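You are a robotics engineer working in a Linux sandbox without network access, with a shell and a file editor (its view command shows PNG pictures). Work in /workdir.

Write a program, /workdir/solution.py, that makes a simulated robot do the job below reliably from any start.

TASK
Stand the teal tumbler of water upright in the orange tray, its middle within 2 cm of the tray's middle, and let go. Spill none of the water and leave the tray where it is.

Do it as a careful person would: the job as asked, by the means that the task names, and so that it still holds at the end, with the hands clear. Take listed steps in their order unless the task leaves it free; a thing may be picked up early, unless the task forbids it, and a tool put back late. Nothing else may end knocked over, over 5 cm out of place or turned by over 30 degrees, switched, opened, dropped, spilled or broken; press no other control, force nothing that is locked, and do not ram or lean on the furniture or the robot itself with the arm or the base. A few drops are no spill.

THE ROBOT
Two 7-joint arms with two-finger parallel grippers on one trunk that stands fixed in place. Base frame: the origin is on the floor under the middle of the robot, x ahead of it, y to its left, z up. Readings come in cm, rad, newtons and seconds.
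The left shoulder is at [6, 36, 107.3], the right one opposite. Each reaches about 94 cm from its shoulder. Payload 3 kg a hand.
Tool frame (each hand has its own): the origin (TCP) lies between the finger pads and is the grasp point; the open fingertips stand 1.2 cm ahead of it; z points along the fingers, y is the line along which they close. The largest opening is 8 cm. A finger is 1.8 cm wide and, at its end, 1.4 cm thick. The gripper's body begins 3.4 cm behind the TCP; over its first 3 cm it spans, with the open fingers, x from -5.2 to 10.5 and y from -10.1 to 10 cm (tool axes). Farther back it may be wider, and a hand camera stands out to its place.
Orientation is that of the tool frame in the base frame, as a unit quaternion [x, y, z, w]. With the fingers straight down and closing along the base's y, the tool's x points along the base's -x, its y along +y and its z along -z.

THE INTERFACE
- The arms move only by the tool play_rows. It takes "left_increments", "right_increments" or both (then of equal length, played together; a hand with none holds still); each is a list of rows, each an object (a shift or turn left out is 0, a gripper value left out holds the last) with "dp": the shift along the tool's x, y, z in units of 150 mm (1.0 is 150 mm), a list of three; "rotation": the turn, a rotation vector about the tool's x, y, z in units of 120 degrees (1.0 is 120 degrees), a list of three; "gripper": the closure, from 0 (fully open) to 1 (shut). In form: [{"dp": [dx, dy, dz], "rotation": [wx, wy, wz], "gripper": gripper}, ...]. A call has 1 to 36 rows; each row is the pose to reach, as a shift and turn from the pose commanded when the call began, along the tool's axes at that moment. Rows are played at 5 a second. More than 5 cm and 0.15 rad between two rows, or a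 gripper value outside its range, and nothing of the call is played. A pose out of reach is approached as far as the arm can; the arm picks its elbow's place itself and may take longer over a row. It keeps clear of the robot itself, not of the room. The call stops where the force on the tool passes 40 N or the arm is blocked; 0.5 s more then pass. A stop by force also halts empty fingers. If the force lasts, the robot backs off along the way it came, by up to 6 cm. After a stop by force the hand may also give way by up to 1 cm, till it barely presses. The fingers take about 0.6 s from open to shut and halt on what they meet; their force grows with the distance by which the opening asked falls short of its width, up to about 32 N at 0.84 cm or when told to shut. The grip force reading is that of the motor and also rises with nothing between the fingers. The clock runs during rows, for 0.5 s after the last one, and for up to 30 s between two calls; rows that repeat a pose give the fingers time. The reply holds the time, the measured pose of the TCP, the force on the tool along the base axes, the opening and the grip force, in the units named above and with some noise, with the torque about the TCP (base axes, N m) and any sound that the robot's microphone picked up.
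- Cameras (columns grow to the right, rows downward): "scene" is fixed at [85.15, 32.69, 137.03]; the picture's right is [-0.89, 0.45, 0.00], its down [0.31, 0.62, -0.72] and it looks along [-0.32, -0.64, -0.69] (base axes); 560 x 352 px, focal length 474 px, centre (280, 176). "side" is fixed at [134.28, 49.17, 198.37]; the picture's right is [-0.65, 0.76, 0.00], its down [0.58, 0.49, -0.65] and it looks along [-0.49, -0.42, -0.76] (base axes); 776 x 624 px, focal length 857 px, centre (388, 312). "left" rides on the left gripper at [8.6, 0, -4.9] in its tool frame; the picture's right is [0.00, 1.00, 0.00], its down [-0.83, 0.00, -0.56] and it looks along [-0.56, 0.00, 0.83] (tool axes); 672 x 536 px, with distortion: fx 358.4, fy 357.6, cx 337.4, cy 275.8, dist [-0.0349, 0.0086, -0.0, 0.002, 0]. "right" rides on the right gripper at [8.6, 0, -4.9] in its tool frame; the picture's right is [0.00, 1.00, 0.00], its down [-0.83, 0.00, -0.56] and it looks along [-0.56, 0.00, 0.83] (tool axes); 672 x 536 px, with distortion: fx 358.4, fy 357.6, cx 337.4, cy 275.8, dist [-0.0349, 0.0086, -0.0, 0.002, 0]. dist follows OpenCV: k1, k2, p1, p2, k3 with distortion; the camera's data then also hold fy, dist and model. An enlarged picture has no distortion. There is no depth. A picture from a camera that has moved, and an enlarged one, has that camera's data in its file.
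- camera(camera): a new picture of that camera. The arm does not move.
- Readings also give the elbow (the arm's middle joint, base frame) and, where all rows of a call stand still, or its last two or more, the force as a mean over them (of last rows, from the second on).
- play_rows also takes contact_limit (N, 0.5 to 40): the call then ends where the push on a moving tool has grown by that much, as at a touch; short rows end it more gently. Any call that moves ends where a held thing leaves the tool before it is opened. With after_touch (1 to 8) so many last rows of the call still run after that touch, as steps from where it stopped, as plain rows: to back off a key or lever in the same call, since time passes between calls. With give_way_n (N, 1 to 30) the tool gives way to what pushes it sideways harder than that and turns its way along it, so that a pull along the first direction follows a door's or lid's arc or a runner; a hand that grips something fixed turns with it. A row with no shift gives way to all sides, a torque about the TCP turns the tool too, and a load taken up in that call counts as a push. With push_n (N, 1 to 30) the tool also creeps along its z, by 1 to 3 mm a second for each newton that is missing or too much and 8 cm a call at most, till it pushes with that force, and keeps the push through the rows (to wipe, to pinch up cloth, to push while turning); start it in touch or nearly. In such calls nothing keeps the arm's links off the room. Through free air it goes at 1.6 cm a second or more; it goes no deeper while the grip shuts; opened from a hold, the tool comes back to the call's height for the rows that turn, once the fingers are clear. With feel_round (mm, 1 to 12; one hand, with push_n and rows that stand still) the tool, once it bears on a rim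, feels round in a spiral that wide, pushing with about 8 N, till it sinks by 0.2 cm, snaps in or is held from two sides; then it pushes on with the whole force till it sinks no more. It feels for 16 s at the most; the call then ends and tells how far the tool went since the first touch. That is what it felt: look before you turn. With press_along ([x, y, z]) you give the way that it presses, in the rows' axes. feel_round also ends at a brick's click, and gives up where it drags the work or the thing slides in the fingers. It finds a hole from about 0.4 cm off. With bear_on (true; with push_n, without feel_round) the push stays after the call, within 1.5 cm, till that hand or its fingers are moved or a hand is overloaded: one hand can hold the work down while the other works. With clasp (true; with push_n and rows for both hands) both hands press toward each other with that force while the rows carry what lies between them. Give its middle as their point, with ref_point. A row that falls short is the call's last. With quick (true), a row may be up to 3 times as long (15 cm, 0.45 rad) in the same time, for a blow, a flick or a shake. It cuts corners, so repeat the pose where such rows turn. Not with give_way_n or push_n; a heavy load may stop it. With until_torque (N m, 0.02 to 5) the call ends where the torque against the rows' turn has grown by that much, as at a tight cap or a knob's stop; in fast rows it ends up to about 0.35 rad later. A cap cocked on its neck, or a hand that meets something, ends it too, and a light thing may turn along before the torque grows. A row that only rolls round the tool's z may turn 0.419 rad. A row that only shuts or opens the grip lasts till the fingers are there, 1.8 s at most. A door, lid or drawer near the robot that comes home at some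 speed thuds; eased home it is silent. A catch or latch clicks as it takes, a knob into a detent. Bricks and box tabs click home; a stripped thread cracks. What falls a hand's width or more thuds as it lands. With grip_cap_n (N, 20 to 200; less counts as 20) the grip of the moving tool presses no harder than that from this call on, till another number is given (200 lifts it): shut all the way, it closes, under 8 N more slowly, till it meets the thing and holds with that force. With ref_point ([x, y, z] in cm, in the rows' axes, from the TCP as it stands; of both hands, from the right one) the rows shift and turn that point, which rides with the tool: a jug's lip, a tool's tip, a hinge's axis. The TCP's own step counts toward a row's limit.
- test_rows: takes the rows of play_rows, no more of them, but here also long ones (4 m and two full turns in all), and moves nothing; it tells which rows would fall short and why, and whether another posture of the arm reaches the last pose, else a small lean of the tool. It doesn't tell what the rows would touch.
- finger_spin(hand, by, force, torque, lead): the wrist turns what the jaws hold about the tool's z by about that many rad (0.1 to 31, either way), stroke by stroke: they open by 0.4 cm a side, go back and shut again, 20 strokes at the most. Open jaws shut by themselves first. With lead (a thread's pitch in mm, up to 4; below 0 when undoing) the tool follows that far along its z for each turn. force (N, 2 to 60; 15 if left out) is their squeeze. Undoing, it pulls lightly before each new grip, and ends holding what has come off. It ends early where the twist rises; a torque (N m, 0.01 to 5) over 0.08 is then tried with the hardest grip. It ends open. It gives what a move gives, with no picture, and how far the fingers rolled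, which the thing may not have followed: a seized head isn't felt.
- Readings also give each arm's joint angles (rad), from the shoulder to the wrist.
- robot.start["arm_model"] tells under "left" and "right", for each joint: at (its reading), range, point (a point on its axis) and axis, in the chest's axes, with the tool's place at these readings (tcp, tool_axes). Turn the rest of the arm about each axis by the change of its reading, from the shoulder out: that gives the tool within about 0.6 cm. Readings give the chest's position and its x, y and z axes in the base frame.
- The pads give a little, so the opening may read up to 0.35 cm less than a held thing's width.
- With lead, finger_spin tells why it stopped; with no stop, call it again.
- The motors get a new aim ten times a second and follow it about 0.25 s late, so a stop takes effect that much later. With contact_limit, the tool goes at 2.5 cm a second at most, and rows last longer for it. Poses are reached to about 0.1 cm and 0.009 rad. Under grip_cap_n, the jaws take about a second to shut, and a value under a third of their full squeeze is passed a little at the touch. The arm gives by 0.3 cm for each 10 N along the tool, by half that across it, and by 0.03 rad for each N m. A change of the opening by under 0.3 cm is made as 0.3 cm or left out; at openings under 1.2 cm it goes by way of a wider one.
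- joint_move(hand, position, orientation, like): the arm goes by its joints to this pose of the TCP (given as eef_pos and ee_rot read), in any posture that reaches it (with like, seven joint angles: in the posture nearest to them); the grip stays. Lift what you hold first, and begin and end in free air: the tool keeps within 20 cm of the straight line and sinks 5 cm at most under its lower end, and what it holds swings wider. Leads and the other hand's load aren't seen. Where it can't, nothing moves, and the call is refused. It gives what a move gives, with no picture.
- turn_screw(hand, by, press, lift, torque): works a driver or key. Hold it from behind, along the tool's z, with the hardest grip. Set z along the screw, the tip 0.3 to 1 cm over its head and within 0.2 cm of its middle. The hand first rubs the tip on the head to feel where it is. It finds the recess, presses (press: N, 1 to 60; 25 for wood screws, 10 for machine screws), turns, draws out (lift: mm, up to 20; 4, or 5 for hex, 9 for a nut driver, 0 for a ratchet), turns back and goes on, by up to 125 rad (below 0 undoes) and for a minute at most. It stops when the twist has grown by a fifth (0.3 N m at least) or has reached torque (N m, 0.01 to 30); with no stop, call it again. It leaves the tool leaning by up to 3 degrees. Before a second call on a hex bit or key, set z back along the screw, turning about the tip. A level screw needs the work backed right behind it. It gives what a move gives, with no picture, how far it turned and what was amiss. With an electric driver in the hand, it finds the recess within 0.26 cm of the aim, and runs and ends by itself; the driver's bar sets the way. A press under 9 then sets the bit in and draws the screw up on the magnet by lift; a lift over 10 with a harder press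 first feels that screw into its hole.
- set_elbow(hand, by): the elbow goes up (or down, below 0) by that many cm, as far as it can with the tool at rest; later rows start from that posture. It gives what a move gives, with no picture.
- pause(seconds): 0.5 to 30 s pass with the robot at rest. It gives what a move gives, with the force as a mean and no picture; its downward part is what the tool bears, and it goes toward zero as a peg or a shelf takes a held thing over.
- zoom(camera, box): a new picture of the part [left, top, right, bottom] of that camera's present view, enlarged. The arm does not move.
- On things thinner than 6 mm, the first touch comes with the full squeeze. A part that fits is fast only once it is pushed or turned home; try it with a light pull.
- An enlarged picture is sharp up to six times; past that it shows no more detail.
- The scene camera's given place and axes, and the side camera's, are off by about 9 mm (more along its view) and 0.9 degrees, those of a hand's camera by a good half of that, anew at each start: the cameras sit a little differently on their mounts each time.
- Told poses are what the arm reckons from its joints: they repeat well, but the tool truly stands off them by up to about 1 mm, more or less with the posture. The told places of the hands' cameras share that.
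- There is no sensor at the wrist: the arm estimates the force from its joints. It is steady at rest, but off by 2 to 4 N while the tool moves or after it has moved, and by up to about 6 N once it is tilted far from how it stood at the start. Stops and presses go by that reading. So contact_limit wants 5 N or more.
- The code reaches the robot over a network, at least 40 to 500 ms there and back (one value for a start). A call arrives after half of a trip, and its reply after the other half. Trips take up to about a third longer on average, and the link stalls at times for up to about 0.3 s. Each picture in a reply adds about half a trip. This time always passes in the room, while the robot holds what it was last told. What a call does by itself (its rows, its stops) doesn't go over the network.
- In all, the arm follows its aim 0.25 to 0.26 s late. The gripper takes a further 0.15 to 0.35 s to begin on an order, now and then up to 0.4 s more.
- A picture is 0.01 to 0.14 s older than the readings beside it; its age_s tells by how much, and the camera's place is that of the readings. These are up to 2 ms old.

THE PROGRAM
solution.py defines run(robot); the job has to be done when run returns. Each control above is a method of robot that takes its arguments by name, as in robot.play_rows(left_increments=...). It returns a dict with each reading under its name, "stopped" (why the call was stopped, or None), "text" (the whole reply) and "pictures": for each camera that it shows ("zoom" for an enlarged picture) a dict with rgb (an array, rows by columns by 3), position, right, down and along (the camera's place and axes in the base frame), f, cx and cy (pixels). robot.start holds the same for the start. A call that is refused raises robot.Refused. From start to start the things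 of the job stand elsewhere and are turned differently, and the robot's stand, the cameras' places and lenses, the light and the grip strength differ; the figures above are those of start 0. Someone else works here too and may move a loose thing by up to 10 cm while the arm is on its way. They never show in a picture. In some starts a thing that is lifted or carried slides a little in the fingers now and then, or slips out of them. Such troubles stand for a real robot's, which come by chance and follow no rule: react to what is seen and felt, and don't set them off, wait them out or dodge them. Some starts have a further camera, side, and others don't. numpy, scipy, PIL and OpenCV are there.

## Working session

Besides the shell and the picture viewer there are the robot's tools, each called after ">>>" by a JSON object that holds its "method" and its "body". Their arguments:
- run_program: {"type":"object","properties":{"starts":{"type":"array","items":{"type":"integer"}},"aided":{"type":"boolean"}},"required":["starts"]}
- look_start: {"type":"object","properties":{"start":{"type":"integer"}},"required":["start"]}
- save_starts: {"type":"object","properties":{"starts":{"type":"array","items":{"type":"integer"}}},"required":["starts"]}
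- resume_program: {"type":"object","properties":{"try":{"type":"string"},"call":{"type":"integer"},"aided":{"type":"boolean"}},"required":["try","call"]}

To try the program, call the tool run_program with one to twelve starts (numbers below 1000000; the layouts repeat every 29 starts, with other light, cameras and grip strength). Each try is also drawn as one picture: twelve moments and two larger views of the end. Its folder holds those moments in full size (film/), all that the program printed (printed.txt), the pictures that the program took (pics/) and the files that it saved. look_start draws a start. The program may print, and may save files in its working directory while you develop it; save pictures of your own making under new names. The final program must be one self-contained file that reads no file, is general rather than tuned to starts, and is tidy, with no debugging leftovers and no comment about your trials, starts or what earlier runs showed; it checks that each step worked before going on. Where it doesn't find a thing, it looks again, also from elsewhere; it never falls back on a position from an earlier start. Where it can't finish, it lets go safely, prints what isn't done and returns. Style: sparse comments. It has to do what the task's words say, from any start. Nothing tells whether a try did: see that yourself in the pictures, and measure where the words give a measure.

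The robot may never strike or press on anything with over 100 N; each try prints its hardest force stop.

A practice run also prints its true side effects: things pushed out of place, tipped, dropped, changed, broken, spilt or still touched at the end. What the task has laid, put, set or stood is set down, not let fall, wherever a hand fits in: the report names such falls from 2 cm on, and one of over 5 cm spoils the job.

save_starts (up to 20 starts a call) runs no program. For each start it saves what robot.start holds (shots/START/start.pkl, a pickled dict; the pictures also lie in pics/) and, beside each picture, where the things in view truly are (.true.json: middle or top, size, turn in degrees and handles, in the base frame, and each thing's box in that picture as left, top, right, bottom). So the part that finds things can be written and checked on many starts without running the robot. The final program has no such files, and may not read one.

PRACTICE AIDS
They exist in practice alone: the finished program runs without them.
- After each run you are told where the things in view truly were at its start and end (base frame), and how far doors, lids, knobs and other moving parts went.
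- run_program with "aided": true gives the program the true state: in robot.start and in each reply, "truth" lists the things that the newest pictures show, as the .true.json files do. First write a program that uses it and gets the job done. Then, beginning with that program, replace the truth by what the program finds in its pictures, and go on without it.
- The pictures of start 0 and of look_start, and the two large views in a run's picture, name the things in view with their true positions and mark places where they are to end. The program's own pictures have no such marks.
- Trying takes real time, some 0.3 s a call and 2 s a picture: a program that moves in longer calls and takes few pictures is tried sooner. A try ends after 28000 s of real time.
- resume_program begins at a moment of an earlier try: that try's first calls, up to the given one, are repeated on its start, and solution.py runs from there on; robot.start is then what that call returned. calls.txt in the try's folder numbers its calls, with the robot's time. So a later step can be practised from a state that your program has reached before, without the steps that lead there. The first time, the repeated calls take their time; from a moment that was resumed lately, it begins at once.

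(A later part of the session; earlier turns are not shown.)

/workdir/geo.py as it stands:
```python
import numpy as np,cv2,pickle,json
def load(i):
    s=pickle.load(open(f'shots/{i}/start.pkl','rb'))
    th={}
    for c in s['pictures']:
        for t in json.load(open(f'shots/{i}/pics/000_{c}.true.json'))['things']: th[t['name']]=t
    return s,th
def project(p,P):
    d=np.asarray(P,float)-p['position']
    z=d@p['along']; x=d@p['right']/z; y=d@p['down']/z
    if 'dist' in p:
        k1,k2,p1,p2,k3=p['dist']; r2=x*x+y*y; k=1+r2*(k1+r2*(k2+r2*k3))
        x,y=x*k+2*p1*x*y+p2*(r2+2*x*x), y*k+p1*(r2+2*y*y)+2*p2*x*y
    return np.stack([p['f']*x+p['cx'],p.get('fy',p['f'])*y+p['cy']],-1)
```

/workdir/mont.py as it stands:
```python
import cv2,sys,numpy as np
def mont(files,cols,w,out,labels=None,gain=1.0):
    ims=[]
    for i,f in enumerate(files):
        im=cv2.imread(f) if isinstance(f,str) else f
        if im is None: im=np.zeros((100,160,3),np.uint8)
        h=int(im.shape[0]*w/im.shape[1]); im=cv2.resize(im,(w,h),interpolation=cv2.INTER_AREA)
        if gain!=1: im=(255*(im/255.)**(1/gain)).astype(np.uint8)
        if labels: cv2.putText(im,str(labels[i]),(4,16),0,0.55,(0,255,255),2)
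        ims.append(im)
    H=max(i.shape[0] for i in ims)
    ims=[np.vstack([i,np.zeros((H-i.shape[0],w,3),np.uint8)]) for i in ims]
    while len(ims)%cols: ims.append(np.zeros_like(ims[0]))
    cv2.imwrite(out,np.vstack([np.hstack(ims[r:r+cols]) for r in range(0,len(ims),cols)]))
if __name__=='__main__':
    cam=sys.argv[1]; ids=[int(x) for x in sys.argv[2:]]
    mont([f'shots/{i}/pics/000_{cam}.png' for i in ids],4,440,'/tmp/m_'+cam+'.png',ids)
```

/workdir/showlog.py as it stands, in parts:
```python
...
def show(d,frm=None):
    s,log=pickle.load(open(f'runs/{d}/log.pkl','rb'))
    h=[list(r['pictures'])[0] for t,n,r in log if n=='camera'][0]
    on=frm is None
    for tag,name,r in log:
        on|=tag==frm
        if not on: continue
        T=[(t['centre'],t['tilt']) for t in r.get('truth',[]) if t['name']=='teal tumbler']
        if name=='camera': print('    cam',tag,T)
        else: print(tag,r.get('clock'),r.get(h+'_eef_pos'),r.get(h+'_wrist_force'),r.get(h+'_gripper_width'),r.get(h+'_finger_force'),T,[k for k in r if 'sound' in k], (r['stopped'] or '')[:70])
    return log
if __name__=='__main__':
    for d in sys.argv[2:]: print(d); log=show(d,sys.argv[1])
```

View /tmp/a.png

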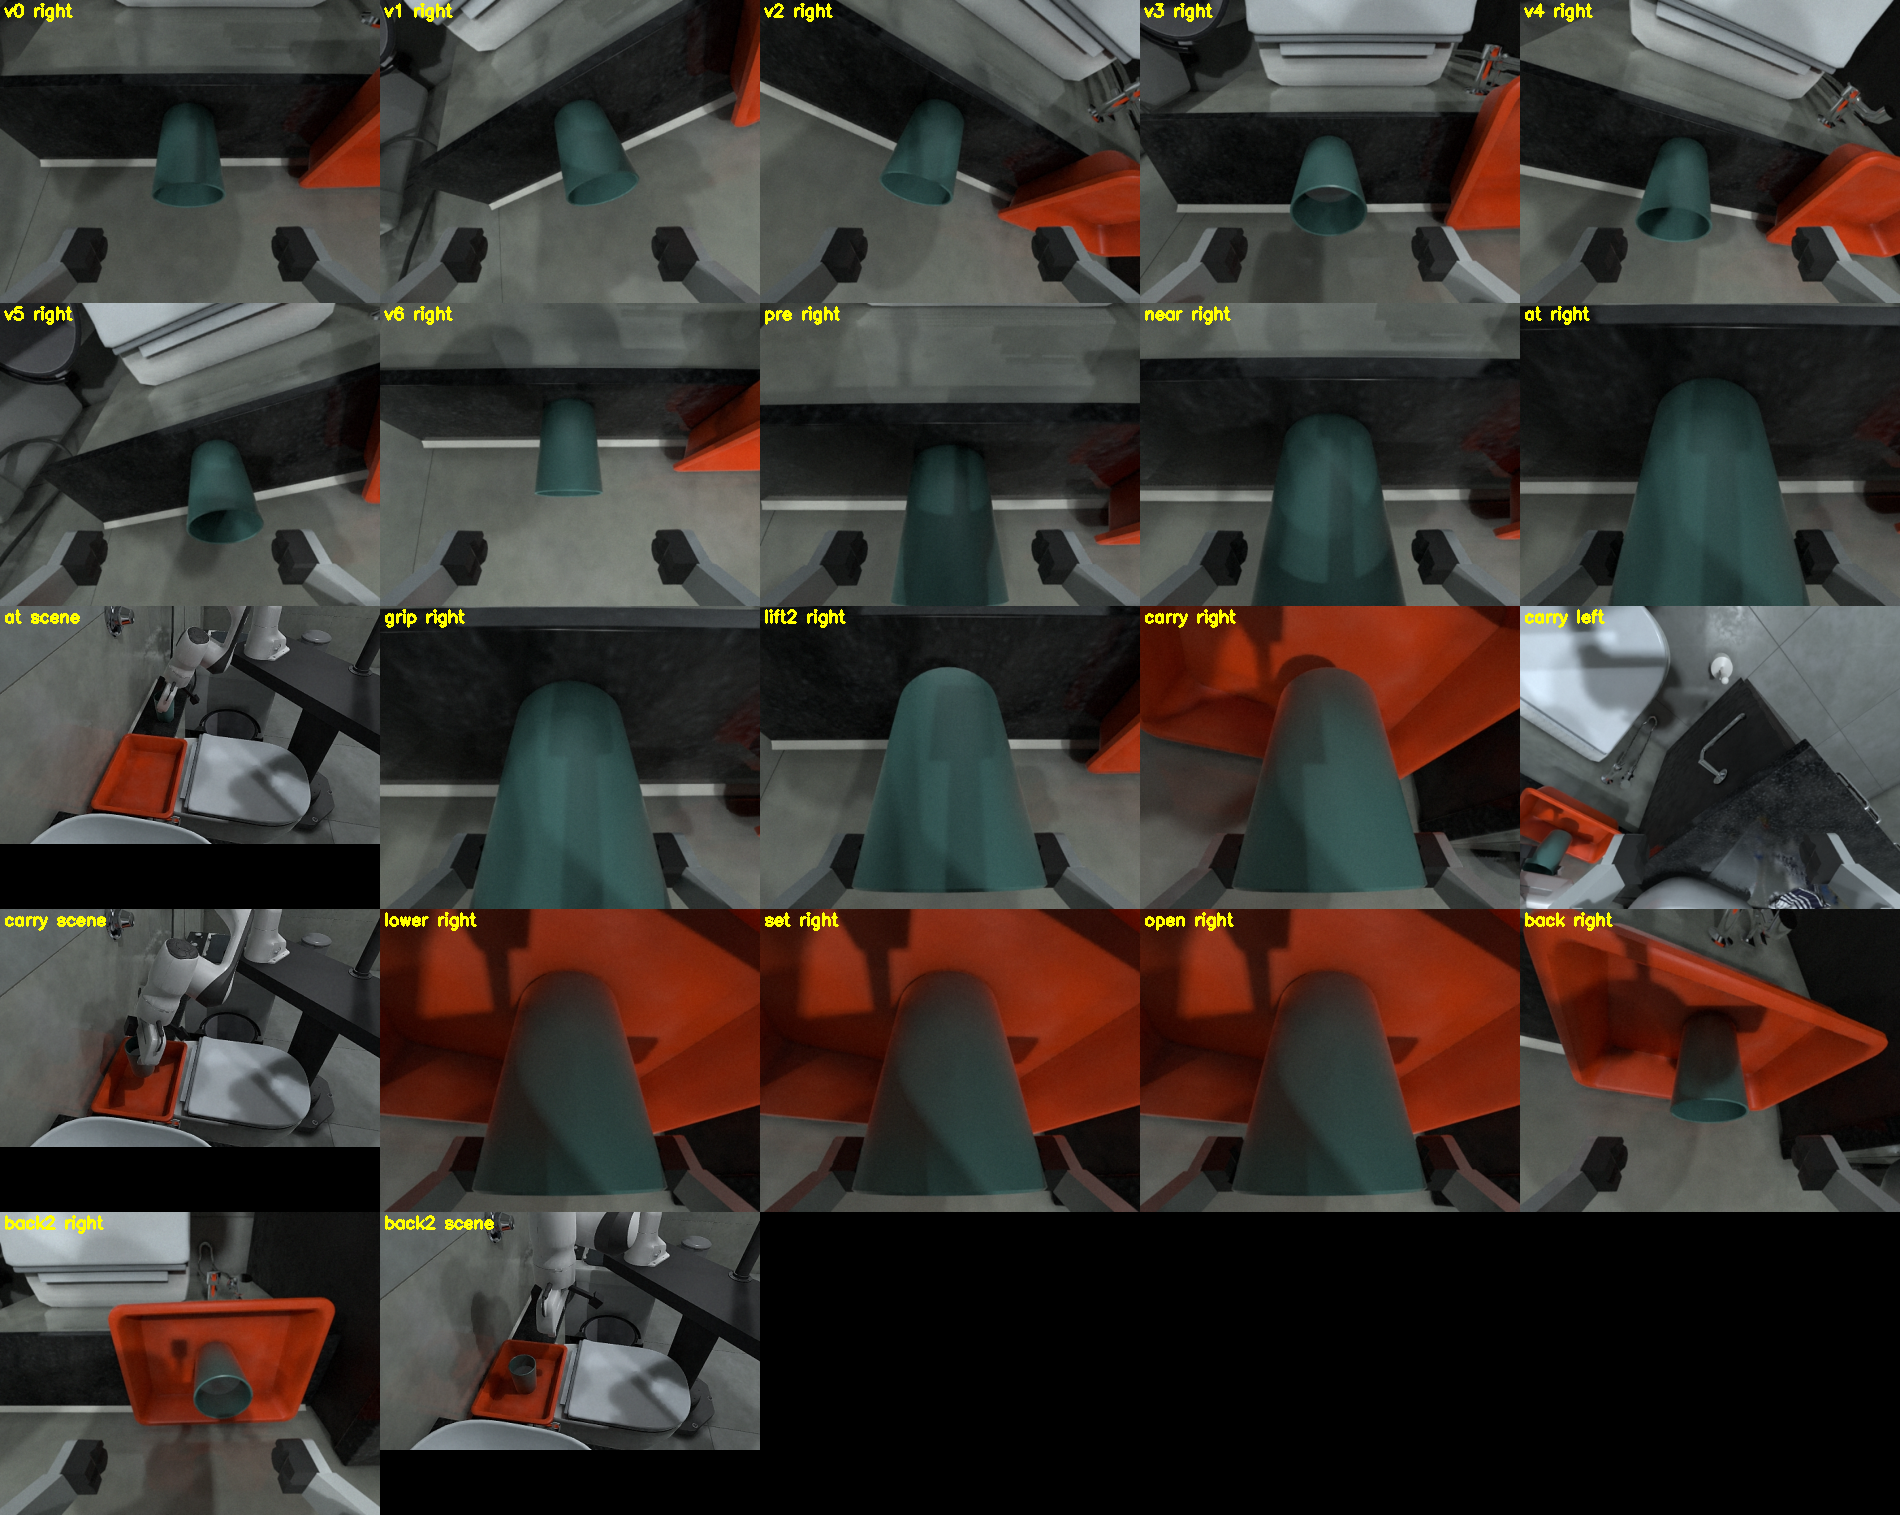

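```bash
cd /workdir; cat > colstat.py <<'E'
from geo import *
import os
from mont import mont
def bal(rgb):
    im=cv2.GaussianBlur(rgb.astype(np.float32),(0,0),1.0)
    L=np.log(im+6)
    grey=(im.min(2)>35)&(im.max(2)<245)&(L[...,0]-L[...,1]<0.3)
    c=np.median((L-L[...,1:2])[grey],axis=0)
    return L-c,c
a=np.linspace(0,2*np.pi,40)
rows=[];ims=[];lab=[]
for i in range(40):
    s,th=load(i);T=np.array(th['teal tumbler']['centre'])
    for c,p in s['pictures'].items():
        L,cc=bal(p['rgb'])
        gr=L[...,1]-L[...,0]; gb=L[...,1]-L[...,2]
        m=((gr>0.2)&(gb>-0.12)&(L[...,1]>np.log(26))).astype(np.uint8)
        m=cv2.morphologyEx(m,cv2.MORPH_OPEN,np.ones((3,3)))
        n,l,st,ce=cv2.connectedComponentsWithStats(m)
        uv=project(p,T)
        o=''
        for k in np.argsort(-st[1:,4])[:3]+1:
            if st[k,4]<30: continue
            o+=f' [{st[k,4]} d={np.linalg.norm(ce[k]-uv):.0f} gr={np.median(gr[l==k]):.2f} gb={np.median(gb[l==k]):.2f}]'
        mo=((gr<-0.55)&(L[...,0]>np.log(45))).astype(np.uint8)
        n,l,st,ce=cv2.connectedComponentsWithStats(mo)
        o+='  O:'+' '.join(f'{st[k,4]}({np.median(gr[l==k]):.2f})' for k in np.argsort(-st[1:,4])[:3]+1)
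        print(i,c,np.round(cc,2),o)
E
python3 colstat.py
```

```text
0 scene [-0.06  0.   -0.07]  [1632 d=5 gr=0.39 gb=0.00]  O:15175(-1.18) 59(-0.95) 14(-0.78)
0 right [-0.04  0.   -0.08]  [6068 d=6 gr=0.40 gb=-0.01]  O:19230(-1.13) 99(-0.82) 38(-0.82)
0 left [-0.01  0.   -0.09]  [2972 d=40 gr=0.38 gb=0.01]  O:26342(-1.15) 21(-0.69)
0 side [-0.05  0.   -0.03]  [427 d=23 gr=0.42 gb=0.02] [425 d=8 gr=0.37 gb=0.02]  O:13388(-1.17) 58(-0.58) 47(-0.73)
1 scene [-0.03  0.   -0.11]  [1932 d=10 gr=0.38 gb=-0.02]  O:14249(-1.18) 1(-0.56)
1 right [-0.06  0.   -0.04]  [7227 d=11 gr=0.43 gb=-0.01]  O:16234(-1.15) 287(-0.60) 253(-0.95)
1 left [-0.06  0.   -0.07]  [1011 d=64 gr=0.40 gb=0.02]  O:40548(-1.16) 37(-0.78) 22(-0.64)
1 side [-0.02  0.   -0.06]  [2598 d=13 gr=0.36 gb=0.02]  O:19654(-1.22) 68(-0.96) 22(-0.81)
2 scene [-0.12  0.    0.03]  [1234 d=5 gr=0.41 gb=0.01]  O:5350(-1.21) 37(-0.85) 7(-0.64)
2 right [-0.11  0.    0.02]  [5348 d=1 gr=0.41 gb=-0.00]  O:19867(-1.15) 110(-0.90) 65(-0.85)
2 left [-0.06  0.   -0.  ]  [4682 d=17 gr=0.35 gb=0.01]  O:39128(-1.11) 40(-0.78)
2 side [-0.15  0.    0.05]  [4080 d=18 gr=0.37 gb=0.00] [43 d=29 gr=0.25 gb=0.08]  O:48721(-1.19) 151(-1.01) 50(-0.86)
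3 scene [-0.09  0.    0.02]  [1298 d=7 gr=0.39 gb=0.01]  O:13630(-1.18) 65(-1.00) 10(-0.66)
3 right [-0.07  0.   -0.01]  [7266 d=9 gr=0.42 gb=-0.00]  O:2251(-1.15) 15(-0.74)
3 left [-0.13  0.    0.06]  [6032 d=22 gr=0.38 gb=0.02]  O:33448(-1.13) 27(-0.66)
3 side [ 0.    0.   -0.04]  [3004 d=9 gr=0.41 gb=0.01]  O:12496(-1.22) 366(-1.15) 107(-1.06)
4 scene [-0.1   0.    0.04]  [1189 d=16 gr=0.43 gb=0.02]  O:4201(-1.20)
4 right [-0.12  0.    0.05]   O:
4 left [-0.1   0.    0.05]  [4196 d=9 gr=0.39 gb=0.01]  O:36881(-1.15) 33(-0.76) 19(-0.70)
4 side [-0.1   0.    0.05]  [2046 d=14 gr=0.41 gb=0.01]  O:27926(-1.18) 96(-1.07) 54(-0.89)
5 scene [-0.05  0.   -0.  ]  [1239 d=5 gr=0.36 gb=0.01]  O:10438(-1.13) 40(-0.72) 22(-0.75)
5 right [-0.01  0.   -0.03]  [5760 d=7 gr=0.39 gb=-0.00]  O:5307(-1.20) 89(-0.90) 48(-0.90)
5 left [-0.04  0.   -0.03]   O:59942(-1.16) 492(-1.16) 92(-0.98)
5 side [-0.04  0.   -0.01]  [3375 d=11 gr=0.40 gb=0.01]  O:22360(-1.19) 548(-1.27) 43(-0.77)
6 scene [-0.03  0.   -0.04]  [832 d=4 gr=0.37 gb=0.01]  O:11784(-1.19) 33(-1.02) 13(-0.68)
6 right [-0.04  0.   -0.06]  [10791 d=11 gr=0.42 gb=-0.02]  O:
6 left [-0.08  0.   -0.01]  [1795 d=38 gr=0.41 gb=0.01]  O:40060(-1.15) 45(-0.84) 24(-0.72)
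6 side [ 0.    0.   -0.04]  [1006 d=14 gr=0.40 gb=0.01]  O:11296(-1.24) 24(-0.76) 19(-0.73)
7 scene [-0.1   0.    0.01]  [1374 d=4 gr=0.38 gb=0.01]  O:14400(-1.21) 96(-0.56) 5(-0.56)
7 right [-0.07  0.   -0.01]  [4930 d=10 gr=0.42 gb=-0.02]  O:7512(-1.19) 938(-1.08) 122(-0.81)
7 left [-0.06  0.   -0.01]   O:36690(-1.16) 29(-0.71)
7 side [-0.04  0.   -0.01]  [4824 d=12 gr=0.39 gb=-0.01]  O:36446(-1.13) 40(-0.60) 27(-0.70)
8 scene [-0.02  0.   -0.05]  [1518 d=17 gr=0.38 gb=0.01]  O:14173(-1.17)
8 right [-0.04  0.   -0.02]  [11156 d=14 gr=0.40 gb=-0.01]  O:3331(-1.12) 451(-1.24) 2(-1.29)
8 left [-0.09  0.   -0.02]  [6570 d=15 gr=0.37 gb=0.02]  O:38797(-1.17) 29(-0.73)
8 side [-0.08  0.   -0.02]  [1649 d=3 gr=0.39 gb=0.01]  O:11477(-1.18) 11(-0.77)
9 scene [-0.08  0.    0.02]  [891 d=4 gr=0.37 gb=0.01]  O:4513(-1.19) 93(-1.00) 32(-0.73)
9 right [-0.08  0.   -0.  ]  [5751 d=9 gr=0.40 gb=-0.01]  O:5846(-1.19) 142(-0.95) 32(-0.81)
9 left [-0.06  0.    0.02]  [3146 d=8 gr=0.39 gb=0.01]  O:26418(-1.17) 22(-0.69)
9 side [-0.07  0.    0.02]  [2912 d=5 gr=0.40 gb=0.02]  O:42355(-1.17) 198(-1.07) 18(-0.58)
10 scene [-0.07  0.   -0.04]  [2783 d=8 gr=0.42 gb=0.00]  O:10223(-1.18) 76(-0.81) 62(-1.00)
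10 right [-0.09  0.   -0.  ]  [5499 d=12 gr=0.42 gb=0.00]  O:16619(-1.17) 64(-0.80) 62(-0.87)
10 left [-0.1  0.  -0. ]  [4294 d=16 gr=0.36 gb=0.02]  O:41076(-1.13) 322(-1.16) 43(-0.83)
10 side [-0.06  0.   -0.03]  [4833 d=15 gr=0.35 gb=0.00]  O:60380(-1.18) 194(-1.10) 38(-0.81)
11 scene [-0.12  0.    0.06]  [717 d=18 gr=0.41 gb=0.01]  O:6327(-1.15)
11 right [-0.11  0.    0.02]   O:
11 left [-0.1   0.    0.01]   O:60809(-1.15) 67(-0.88)
11 side [-0.08  0.    0.02]  [3984 d=8 gr=0.41 gb=0.02]  O:8728(-1.18) 495(-0.62) 94(-0.99)
12 scene [-0.1   0.    0.03]  [842 d=5 gr=0.36 gb=0.01]  O:9954(-1.15) 199(-0.66) 14(-0.68)
12 right [-0.12  0.    0.05]  [5633 d=11 gr=0.41 gb=0.00]  O:18388(-1.13)
12 left [-0.09  0.    0.03]  [5767 d=3 gr=0.38 gb=0.01]  O:38381(-1.14) 12(-0.67)
12 side [-0.05  0.    0.01]  [6286 d=9 gr=0.43 gb=0.00]  O:42180(-1.19) 839(-0.73) 135(-1.10)
13 scene [-0.    0.   -0.04]  [1908 d=3 gr=0.40 gb=0.01]  O:6387(-1.23) 355(-1.14) 106(-1.11)
13 right [-0.07  0.   -0.02]  [6349 d=8 gr=0.42 gb=-0.00]  O:10701(-1.18) 146(-0.94) 84(-0.85)
13 left [-0.09  0.   -0.  ]  [3052 d=15 gr=0.39 gb=0.02]  O:35132(-1.15) 45(-0.86) 19(-0.75)
13 side [-0.04  0.   -0.02]  [2861 d=11 gr=0.37 gb=0.02]  O:42905(-1.16) 172(-1.05) 92(-0.65)
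14 scene [-0.08  0.   -0.03]  [1856 d=6 gr=0.32 gb=0.00]  O:18558(-1.20) 84(-0.95)
14 right [-0.04  0.   -0.06]  [8413 d=10 gr=0.43 gb=-0.01]  O:8614(-1.18) 4524(-1.20) 171(-0.91)
14 left [-0.05  0.   -0.04]   O:28780(-1.12) 10(-0.63)
14 side [-0.09  0.    0.  ]  [1442 d=11 gr=0.34 gb=0.01]  O:15053(-1.18) 47(-0.96) 30(-0.75)
15 scene [-0.04  0.   -0.02]  [671 d=2 gr=0.35 gb=0.02]  O:7019(-1.21) 25(-0.75) 7(-0.60)
15 right [-0.08  0.   -0.02]  [12898 d=12 gr=0.42 gb=-0.00]  O:417(-1.06) 381(-1.29)
15 left [-0.05  0.   -0.  ]  [7188 d=27 gr=0.38 gb=0.02]  O:64158(-1.20) 82(-0.97) 47(-0.83)
15 side [-0.03  0.   -0.02]  [2666 d=10 gr=0.40 gb=0.02]  O:19930(-1.14) 69(-0.80) 14(-0.70)
16 scene [-0.03  0.   -0.02]  [1662 d=4 gr=0.39 gb=0.01]  O:14566(-1.14) 12(-0.60) 6(-0.58)
16 right [-0.03  0.   -0.02]  [8045 d=6 gr=0.41 gb=0.00]  O:285(-1.04) 1(-0.59)
16 left [-0.01  0.   -0.04]  [2657 d=15 gr=0.39 gb=0.01]  O:34094(-1.15) 33(-0.73) 11(-0.62)
16 side [-0.07  0.    0.01]  [2442 d=11 gr=0.40 gb=0.01]  O:27446(-1.20) 714(-0.68) 88(-1.08)
17 scene [-0.06  0.    0.  ]  [839 d=6 gr=0.37 gb=0.01]  O:4258(-1.29) 23(-0.81)
17 right [-0.02  0.   -0.04]  [9684 d=10 gr=0.41 gb=-0.01]  O:6713(-1.19) 3373(-1.06) 118(-0.88)
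17 left [-0.07  0.   -0.01]   O:42179(-1.16) 42(-0.79)
17 side [-0.04  0.   -0.01]  [1665 d=8 gr=0.38 gb=0.01]  O:11765(-1.19) 29(-0.70)
18 scene [-0.02  0.   -0.05]  [864 d=2 gr=0.40 gb=0.01] [32 d=20 gr=0.30 gb=0.01]  O:5295(-1.21) 76(-1.06) 21(-0.73)
18 right [-0.07  0.   -0.04]   O:
18 left [ 0.    0.   -0.06]  [1294 d=36 gr=0.35 gb=0.03]  O:43032(-1.15) 55(-0.89) 32(-0.74)
18 side [-0.04  0.   -0.04]  [2834 d=15 gr=0.34 gb=0.02]  O:49831(-1.17) 274(-1.28) 149(-0.66)
19 scene [-0.03  0.   -0.03]  [1426 d=4 gr=0.40 gb=0.01]  O:14461(-1.20) 75(-1.00)
19 right [-0.03  0.   -0.06]  [6240 d=9 gr=0.42 gb=-0.01]  O:10820(-1.17) 91(-0.83) 28(-0.74)
19 left [-0.04  0.   -0.05]   O:33072(-1.15) 33(-0.78)
19 side [-0.06  0.   -0.02]  [6818 d=2 gr=0.45 gb=0.01]  O:16122(-1.19) 101(-0.86) 76(-1.00)
20 scene [-0.04  0.   -0.01]  [1038 d=6 gr=0.32 gb=0.00]  O:13171(-1.14) 45(-0.86) 23(-0.75)
20 right [-0.05  0.   -0.05]  [5754 d=6 gr=0.40 gb=-0.01]  O:15408(-1.14) 116(-0.87) 41(-0.78)
20 left [-0.07  0.    0.02]   O:41517(-1.11) 399(-0.87) 36(-0.78)
20 side [-0.07  0.    0.  ]  [1765 d=8 gr=0.36 gb=0.01]  O:9741(-1.12) 13(-0.63)
21 scene [-0.01  0.   -0.06]  [1175 d=4 gr=0.38 gb=0.00]  O:14748(-1.19) 53(-0.92) 12(-0.79)
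21 right [ 0.01  0.   -0.1 ]  [10239 d=14 gr=0.42 gb=-0.01]  O:
21 left [-0.04  0.   -0.09]   O:36149(-1.17) 1228(-1.08) 80(-0.74)
21 side [-0.04  0.   -0.06]  [1428 d=16 gr=0.41 gb=0.02]  O:7904(-1.18) 22(-0.69) 22(-0.77)
22 scene [-0.05  0.    0.01]  [1244 d=8 gr=0.40 gb=0.01]  O:13831(-1.23) 657(-1.08) 61(-0.95)
22 right [-0.05  0.   -0.02]  [6784 d=11 gr=0.43 gb=-0.00]  O:14(-0.91)
22 left [-0.07  0.    0.02]  [578 d=62 gr=0.41 gb=0.02]  O:56997(-1.14) 59(-0.82) 35(-0.75)
22 side [-0.1   0.    0.03]  [1415 d=4 gr=0.39 gb=0.02]  O:13955(-1.20) 55(-0.58) 48(-0.98)
23 scene [-0.04  0.   -0.02]  [361 d=15 gr=0.42 gb=0.00] [332 d=8 gr=0.30 gb=0.01]  O:9758(-1.18) 29(-0.82)
23 right [-0.06  0.   -0.05]  [5195 d=5 gr=0.42 gb=-0.01]  O:18009(-1.15) 127(-0.88) 36(-0.75)
23 left [-0.05  0.   -0.01]  [780 d=62 gr=0.39 gb=0.01]  O:29116(-1.16) 16(-0.65)
23 side [-0.11  0.    0.02]  [790 d=6 gr=0.32 gb=0.01]  O:7261(-1.21) 28(-0.80) 1(-0.56)
24 scene [-0.09  0.    0.02]  [1415 d=5 gr=0.42 gb=-0.00]  O:17545(-1.20) 24(-0.81) 4(-0.64)
24 right [-0.07  0.    0.  ]  [11434 d=12 gr=0.42 gb=-0.00]  O:34(-0.96)
24 left [-0.1   0.    0.06]  [2901 d=12 gr=0.39 gb=0.02]  O:31966(-1.17) 28(-0.72)
24 side [-0.05  0.    0.01]  [4595 d=9 gr=0.43 gb=0.02]  O:28089(-1.20) 794(-1.19) 113(-0.84)
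25 scene [-0.04  0.   -0.03]  [674 d=4 gr=0.38 gb=0.02]  O:10030(-1.19) 34(-0.91) 12(-0.69)
25 right [-0.02  0.   -0.05]  [5292 d=10 gr=0.42 gb=0.01]  O:1157(-1.09)
25 left [-0.01  0.   -0.05]  [3248 d=12 gr=0.39 gb=-0.00]  O:40123(-1.14) 45(-0.82) 35(-0.76)
25 side [-0.03  0.   -0.04]  [3427 d=6 gr=0.41 gb=0.01]  O:10572(-1.19) 321(-1.20) 39(-0.94)
26 scene [-0.06  0.   -0.03]  [1296 d=7 gr=0.37 gb=0.00]  O:13121(-1.19) 60(-0.95)
26 right [ 0.07  0.   -0.11]  [5724 d=12 gr=0.40 gb=-0.01]  O:19354(-1.17) 81(-0.74) 37(-0.77)
26 left [-0.05  0.   -0.03]   O:34479(-1.16) 32(-0.75)
26 side [-0.01  0.   -0.05]  [3260 d=4 gr=0.42 gb=0.01]  O:14283(-1.18) 99(-0.89) 37(-0.77)
27 scene [-0.03  0.   -0.04]  [1111 d=6 gr=0.39 gb=0.01]  O:13699(-1.18) 61(-0.98)
27 right [-0.07  0.   -0.02]   O:
27 left [-0.07  0.   -0.01]  [4938 d=7 gr=0.40 gb=0.01]  O:28236(-1.15) 23(-0.71)
27 side [-0.05  0.   -0.01]  [1008 d=9 gr=0.40 gb=0.03]  O:14011(-1.20) 56(-1.03) 26(-0.67)
28 scene [-0.04  0.    0.  ]  [1219 d=18 gr=0.38 gb=0.01]  O:7283(-1.18) 142(-0.62) 133(-1.27)
28 right [-0.05  0.   -0.01]  [5072 d=4 gr=0.41 gb=0.00]  O:7689(-1.16) 112(-0.89) 71(-0.87)
28 left [-0.06  0.    0.  ]   O:68138(-1.14) 85(-0.85) 84(-0.94)
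28 side [-0.03  0.   -0.03]  [1949 d=10 gr=0.40 gb=0.01]  O:29264(-1.17) 168(-0.77) 138(-1.12)
29 scene [-0.09  0.    0.02]  [1191 d=6 gr=0.38 gb=0.00]  O:13870(-1.19) 47(-0.86) 13(-0.69)
29 right [-0.09  0.    0.01]  [9130 d=21 gr=0.42 gb=-0.01]  O:16216(-1.15) 186(-0.87) 49(-0.80)
29 left [-0.    0.   -0.04]  [1954 d=46 gr=0.39 gb=0.02]  O:24204(-1.16) 14(-0.64)
29 side [-0.07  0.    0.02]  [1523 d=12 gr=0.37 gb=0.02]  O:11325(-1.21) 52(-0.92)
30 scene [-0.09  0.    0.03]  [967 d=8 gr=0.37 gb=0.01]  O:14563(-1.16) 61(-0.98)
30 right [-0.09  0.   -0.01]  [7091 d=5 gr=0.43 gb=-0.01]  O:13952(-1.15) 121(-0.83) 42(-0.78)
30 left [-0.07  0.   -0.01]  [2181 d=42 gr=0.40 gb=0.01]  O:34646(-1.16) 29(-0.71)
30 side [-0.08  0.   -0.03]  [3087 d=9 gr=0.40 gb=-0.01]  O:19921(-1.16) 9(-0.62)
31 scene [-0.05  0.    0.  ]  [1482 d=3 gr=0.37 gb=0.01]  O:16614(-1.20) 56(-0.98) 14(-0.74)
31 right [-0.05  0.   -0.01]  [6258 d=6 gr=0.41 gb=-0.01]  O:19992(-1.15) 165(-0.98) 117(-0.57)
31 left [-0.07  0.    0.01]  [5019 d=14 gr=0.38 gb=0.00]  O:45495(-1.17) 47(-0.79) 24(-0.65)
31 side [-0.04  0.   -0.03]  [1225 d=1 gr=0.36 gb=0.02]  O:13798(-1.22) 43(-0.93) 38(-0.56)
32 scene [-0.03  0.   -0.01]  [416 d=3 gr=0.39 gb=0.02]  O:3713(-1.21) 1(-0.75)
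32 right [-0.06  0.   -0.04]  [10551 d=9 gr=0.42 gb=-0.00]  O:
32 left [-0.05  0.   -0.07]  [888 d=36 gr=0.42 gb=0.02]  O:46100(-1.13) 237(-1.11) 55(-0.88)
32 side [-0.05  0.   -0.03]  [2355 d=16 gr=0.40 gb=0.02]  O:37852(-1.17) 607(-0.73) 156(-1.23)
33 scene [-0.1   0.    0.06]  [475 d=7 gr=0.36 gb=0.01]  O:3668(-1.19)
33 right [-0.06  0.   -0.01]  [7511 d=9 gr=0.41 gb=-0.02]  O:
33 left [-0.04  0.    0.  ]  [3122 d=21 gr=0.39 gb=0.01]  O:36298(-1.15) 47(-0.78) 19(-0.63)
33 side [-0.07  0.    0.03]  [2936 d=11 gr=0.42 gb=0.01]  O:39746(-1.20) 2274(-1.06) 135(-1.09)
34 scene [-0.03  0.   -0.03]  [148 d=7 gr=0.31 gb=0.01]  O:3805(-1.20)
34 right [-0.02  0.   -0.04]  [7280 d=7 gr=0.37 gb=0.00]  O:6045(-1.17) 138(-0.96) 134(-1.31)
34 left [-0.02  0.   -0.06]  [1355 d=51 gr=0.38 gb=0.01]  O:50292(-1.16) 58(-0.84) 41(-0.74)
34 side [-0.03  0.   -0.01]  [9422 d=14 gr=0.43 gb=0.02]  O:20282(-1.23) 57(-0.89) 53(-0.80)
35 scene [-0.07  0.    0.02]  [1231 d=7 gr=0.38 gb=0.01]  O:13543(-1.17) 73(-1.01) 5(-0.63)
35 right [-0.06  0.    0.01]  [12736 d=11 gr=0.43 gb=-0.02]  O:
35 left [-0.07  0.    0.02]   O:74431(-1.11) 108(-0.88) 81(-0.85)
35 side [-0.06  0.   -0.  ]  [1195 d=8 gr=0.39 gb=0.03]  O:13228(-1.21) 732(-0.66) 35(-0.97)
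36 scene [-0.09  0.    0.  ]  [1516 d=14 gr=0.38 gb=0.01]  O:16201(-1.17) 62(-0.92)
36 right [-0.09  0.   -0.05]  [8887 d=14 gr=0.41 gb=-0.02]  O:16953(-1.18) 182(-0.92) 54(-0.86)
36 left [-0.1   0.    0.02]   O:31406(-1.13) 27(-0.71)
36 side [-0.07  0.    0.  ]  [1521 d=12 gr=0.37 gb=0.02]  O:7031(-1.27) 52(-0.99)
37 scene [-0.05  0.   -0.01]  [1035 d=5 gr=0.38 gb=0.01]  O:13616(-1.20) 48(-0.93) 18(-0.77)
37 right [-0.1   0.    0.02]  [11330 d=15 gr=0.42 gb=-0.01]  O:
37 left [-0.07  0.    0.03]  [6562 d=12 gr=0.37 gb=0.00]  O:38252(-1.16) 34(-0.79) 3(-0.67)
37 side [-0.11  0.    0.06]  [1452 d=6 gr=0.38 gb=0.02]  O:10350(-1.23) 47(-0.98) 12(-0.80)
38 scene [-0.08  0.    0.03]  [1371 d=12 gr=0.39 gb=0.03]  O:3319(-1.14) 36(-0.83) 5(-0.59)
38 right [-0.08  0.    0.04]   O:
38 left [-0.06  0.    0.02]  [2857 d=19 gr=0.38 gb=0.02]  O:31370(-1.13) 23(-0.67)
38 side [-0.08  0.    0.02]  [3361 d=5 gr=0.41 gb=0.01]  O:41858(-1.19) 163(-1.09) 17(-0.66)
39 scene [-0.04  0.   -0.05]  [748 d=5 gr=0.35 gb=0.02]  O:7842(-1.21) 4(-0.61) 2(-0.56)
39 right [-0.03  0.   -0.06]  [9449 d=11 gr=0.41 gb=0.01]  O:227(-1.01)
39 left [-0.03  0.   -0.06]  [467 d=25 gr=0.37 gb=0.03]  O:23792(-1.14) 13(-0.62)
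39 side [-0.05  0.   -0.03]  [1655 d=6 gr=0.44 gb=0.02] [282 d=458 gr=0.38 gb=0.36]  O:9592(-1.24) 342(-1.15) 123(-1.26)
```

```bash
cd /workdir; cat > vis0.py <<'E'
import numpy as np,cv2,pickle
from scipy.optimize import least_squares
from scipy.spatial.transform import Rotation as Rot
from scipy.ndimage import map_coordinates
UP=np.array([0,0,1.])
class View:
    def __init__(s,pic,mount=None):
        s.origin=np.array(pic['position'],float)
        s.axes=Rot.from_matrix([pic['right'],pic['down'],pic['along']]).as_matrix()
        s.focal=np.array([pic['f'],pic.get('fy',pic['f'])]); s.centre=np.array([pic['cx'],pic['cy']])
        s.mount=np.zeros(6) if mount is None else mount
        rgb=np.asarray(pic['rgb']).astype(np.float32); s.size=np.array(rgb.shape[1::-1])
        if 'dist' in pic:
            K=np.array([[s.focal[0],0,s.centre[0]],[0,s.focal[1],s.centre[1]],[0,0,1]])
            maps=cv2.initUndistortRectifyMap(K,np.array(pic['dist'],float),None,K,tuple(s.size),cv2.CV_32FC1)
            rgb=cv2.remap(rgb,*maps,cv2.INTER_LINEAR,borderMode=cv2.BORDER_REPLICATE)
        s.rgb=rgb=cv2.GaussianBlur(rgb,(0,0),0.9)
        L=np.log(rgb+6); ch=L[...,1:2]-L[...,[0,2]]
        grey=(rgb.min(2)>35)&(np.abs(ch).max(2)<0.22)
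        ch-=np.median(ch[grey],axis=0) if grey.sum()>2000 else 0
        s.teal=(ch[...,0]>0.2)&(np.abs(ch[...,1])<0.14)&(rgb[...,1]>20)
        s.orange=(ch[...,0]<-0.75)&(rgb[...,0]>35)
    def local(s,P,mount=None):
        m=s.mount if mount is None else mount
        return Rot.from_rotvec(m[3:]).apply((P-s.origin)@s.axes.T-m[:3])
    def project(s,P,mount=None):
        q=s.local(P,mount)
        return s.centre+s.focal*q[...,:2]/np.maximum(q[...,2:],0.5)
    def outline(s,P,mount=None):
        uv=s.project(P,mount)
        return uv[cv2.convexHull(uv.astype(np.float32),returnPoints=False)[:,0]]
    def inside(s,uv,m=3):
        return np.all((uv>=m)&(uv<=s.size-1-m),axis=-1)
def normals(poly):
    e=np.roll(poly,-1,0)-poly
    return np.c_[e[:,1],-e[:,0]]/(np.linalg.norm(e,axis=1,keepdims=True)+1e-9)
def outside(poly,uv):
    n=normals(poly)
    return (uv@n.T-(n*poly).sum(1)).max(1)
A=np.linspace(0,2*np.pi,72,endpoint=False); C=np.c_[np.cos(A),np.sin(A),0*A]
def cup(shape):
    rt,rb,zb,zt=shape
    return np.vstack([C*(rb-zb)+0*UP,C*rb+zb*UP,C*rt+(10-zt)*UP,C*(rt-zt)+10*UP])
def edges(v,P,reach,n=160):
    poly=v.outline(P); nm=normals(poly)
    seg=np.r_[0,np.cumsum(np.linalg.norm(np.roll(poly,-1,0)-poly,axis=1))]
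    t=np.linspace(0,seg[-1],n,endpoint=False); i=np.searchsorted(seg,t,'right')-1
    uv=poly[i]+(t-seg[i])[:,None]*np.c_[-nm[i,1],nm[i,0]]; nm=nm[i]
    ok=v.inside(uv,reach+2); uv,nm=uv[ok],nm[ok]
    off=np.arange(-reach-1,reach+1.01,0.5)
    q=(uv[:,None]+off[None,:,None]*nm[:,None]).astype(np.float32)
    prof=np.sqrt(cv2.remap(v.rgb,q[...,0],q[...,1],cv2.INTER_CUBIC).clip(0)+4)
    g=prof[:,2:]-prof[:,:-2]; off=off[1:-1]
    g=np.sqrt(g.mean(2)**2+9*g.var(2))
    peak=(g[:,1:-1]>=g[:,:-2])&(g[:,1:-1]>g[:,2:])
    sc=peak*g[:,1:-1]*np.exp(-0.5*(off[1:-1]/(0.7*reach))**2)
    k=sc.argmax(1)+1; r=np.arange(len(k))
    a,b,c=g[r,k-1],g[r,k],g[r,k+1]
    d=off[k]+0.25*(a-c)/np.minimum(a-2*b+c,-1e-6)
    good=sc.max(1)>0.08
    return (uv+d[:,None]*nm)[good],len(uv)
def loadrun(d):
    s,log=pickle.load(open(f'runs/{d}/log.pkl','rb'))
    h=[list(r['pictures'])[0] for t,n,r in log if n=='camera'][0]
    pics={t:(r['pictures'][h],{x['name']:x for x in r['truth']}) for t,n,r in log if h in r['pictures']}
    return s,log,h,pics
def bundle(views,x0,shape,fitshape=False):
    x=np.r_[x0,np.zeros(6),shape]
    for reach in (14,8,4,3):
        for v in views: v.mount=x[3:9]
        E=[edges(v,cup(x[9:])+x[:3],reach)[0] for v in views]
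        def f(x):
            P=cup(x[9:])+x[:3]
            r=np.concatenate([outside(v.outline(P,x[3:9]),e) for v,e in zip(views,E)])
            sg=reach/6
            r=np.sign(r)*np.sqrt(np.log1p((r/sg)**2))*sg
            return np.r_[r/1.5,x[3:6]/0.3,x[6:9]/0.007,(x[9:]-shape)/(np.array([1,1,.1,.05]) if fitshape else 1e-4)]
        x=least_squares(f,x,x_scale=[1]*6+[.03]*3+[1]*4,diff_step=None,max_nfev=25).x
    for v in views: v.mount=x[3:9]
    res=[outside(v.outline(cup(x[9:])+x[:3]),e) for v,e in zip(views,E)]
    return x,E,res
if __name__=='__main__':
    import glob,os,time
    np.set_printoptions(precision=3,suppress=True,linewidth=200)
    for d in sorted(glob.glob('runs/004_*')):
        s,log,h,pics=loadrun(os.path.basename(d))
        T=np.array(pics['v0'][1]['teal tumbler']['centre'])-5*UP
        views=[View(pics[k][0]) for k in ['v0','v1','v2','v3','v4','v5','v6','pre']]
        t=time.time()
        x,E,res=bundle(views,T,np.array([3.65,2.9,.2,.08]),True)
        print(d,h,'err',x[:3]-T,'mount',x[3:6],np.degrees(x[6:9]),'shape',x[9:],'med',np.array([np.median(np.abs(r)) for r in res]),round(time.time()-t,1))
    ims=[]
    for v,e in zip(views,E):
        im=cv2.resize((255*(v.rgb[...,::-1]/255).clip(0)**.6).astype(np.uint8),None,fx=3,fy=3,interpolation=cv2.INTER_CUBIC)
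        poly=v.outline(cup(x[9:])+x[:3])
        cv2.polylines(im,[((poly*3+1)*16).astype(np.int32)],True,(255,0,255),1,cv2.LINE_AA,4)
        for q in e: cv2.circle(im,tuple((q*3+1).round().astype(int)),1,(0,255,255),-1)
        c=(poly.min(0)+poly.max(0))/2*3; r=np.ptp(poly,axis=0).max()*1.65
        ims.append(cv2.getRectSubPix(im,(int(2*r),int(2*r)),tuple(c)))
    from mont import mont
    mont(ims,4,480,'/tmp/a.png')
E
python3 vis0.py
```

```text
runs/004_start0 right err [-0.095 -0.182  0.075] mount [0.251 0.224 0.124] [-0.047 -0.205  0.608] shape [3.682 3.122 0.118 0.104] med [0.316 0.389 0.38  0.333 0.343 0.419 0.816 0.56 ] 1.7
runs/004_start11 left err [-0.198 -0.011  0.077] mount [-0.235  0.398  0.223] [-0.058  0.259  0.7  ] shape [3.629 3.081 0.359 0.122] med [0.432 0.466 0.376 0.561 0.423 0.501 0.393 0.285] 1.2
runs/004_start12 right err [0.102 0.033 0.   ] mount [ 0.766 -0.069  0.152] [-0.31   0.318 -0.57 ] shape [3.731 3.138 0.111 0.102] med [0.35  0.269 0.286 0.34  0.238 0.229 0.399 0.622] 1.3
runs/004_start15 left err [-0.059  0.059  0.079] mount [0.061 0.281 0.892] [-0.322 -0.314  0.192] shape [3.735 3.127 0.124 0.112] med [0.274 0.246 0.295 0.291 0.169 0.196 0.723 0.536] 1.4
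runs/004_start2 left err [ 0.064 -0.102  0.015] mount [0.177 0.308 1.166] [-0.18   0.056  0.282] shape [3.743 3.13  0.095 0.12 ] med [0.308 0.243 0.242 0.259 0.248 0.185 0.418 0.442] 1.7
runs/004_start20 right err [ 0.058 -0.004 -0.061] mount [-0.043 -0.     0.279] [ 0.234 -0.536 -0.207] shape [3.655 3.124 0.265 0.107] med [0.371 0.401 0.322 0.656 0.369 0.436 0.487 0.59 ] 1.1
runs/004_start25 left err [-0.063  0.095  0.072] mount [-0.219  0.117 -0.108] [-0.421 -0.193  0.425] shape [3.708 3.117 0.154 0.096] med [0.41  0.343 0.314 0.291 0.24  0.286 0.46  0.325] 1.3
runs/004_start9 left err [-0.066 -0.131  0.03 ] mount [ 0.205  0.121 -0.132] [-0.048  0.151 -0.168] shape [3.623 3.099 0.345 0.078] med [0.609 0.428 0.402 0.875 0.478 0.648 0.325 0.628] 1.2
```

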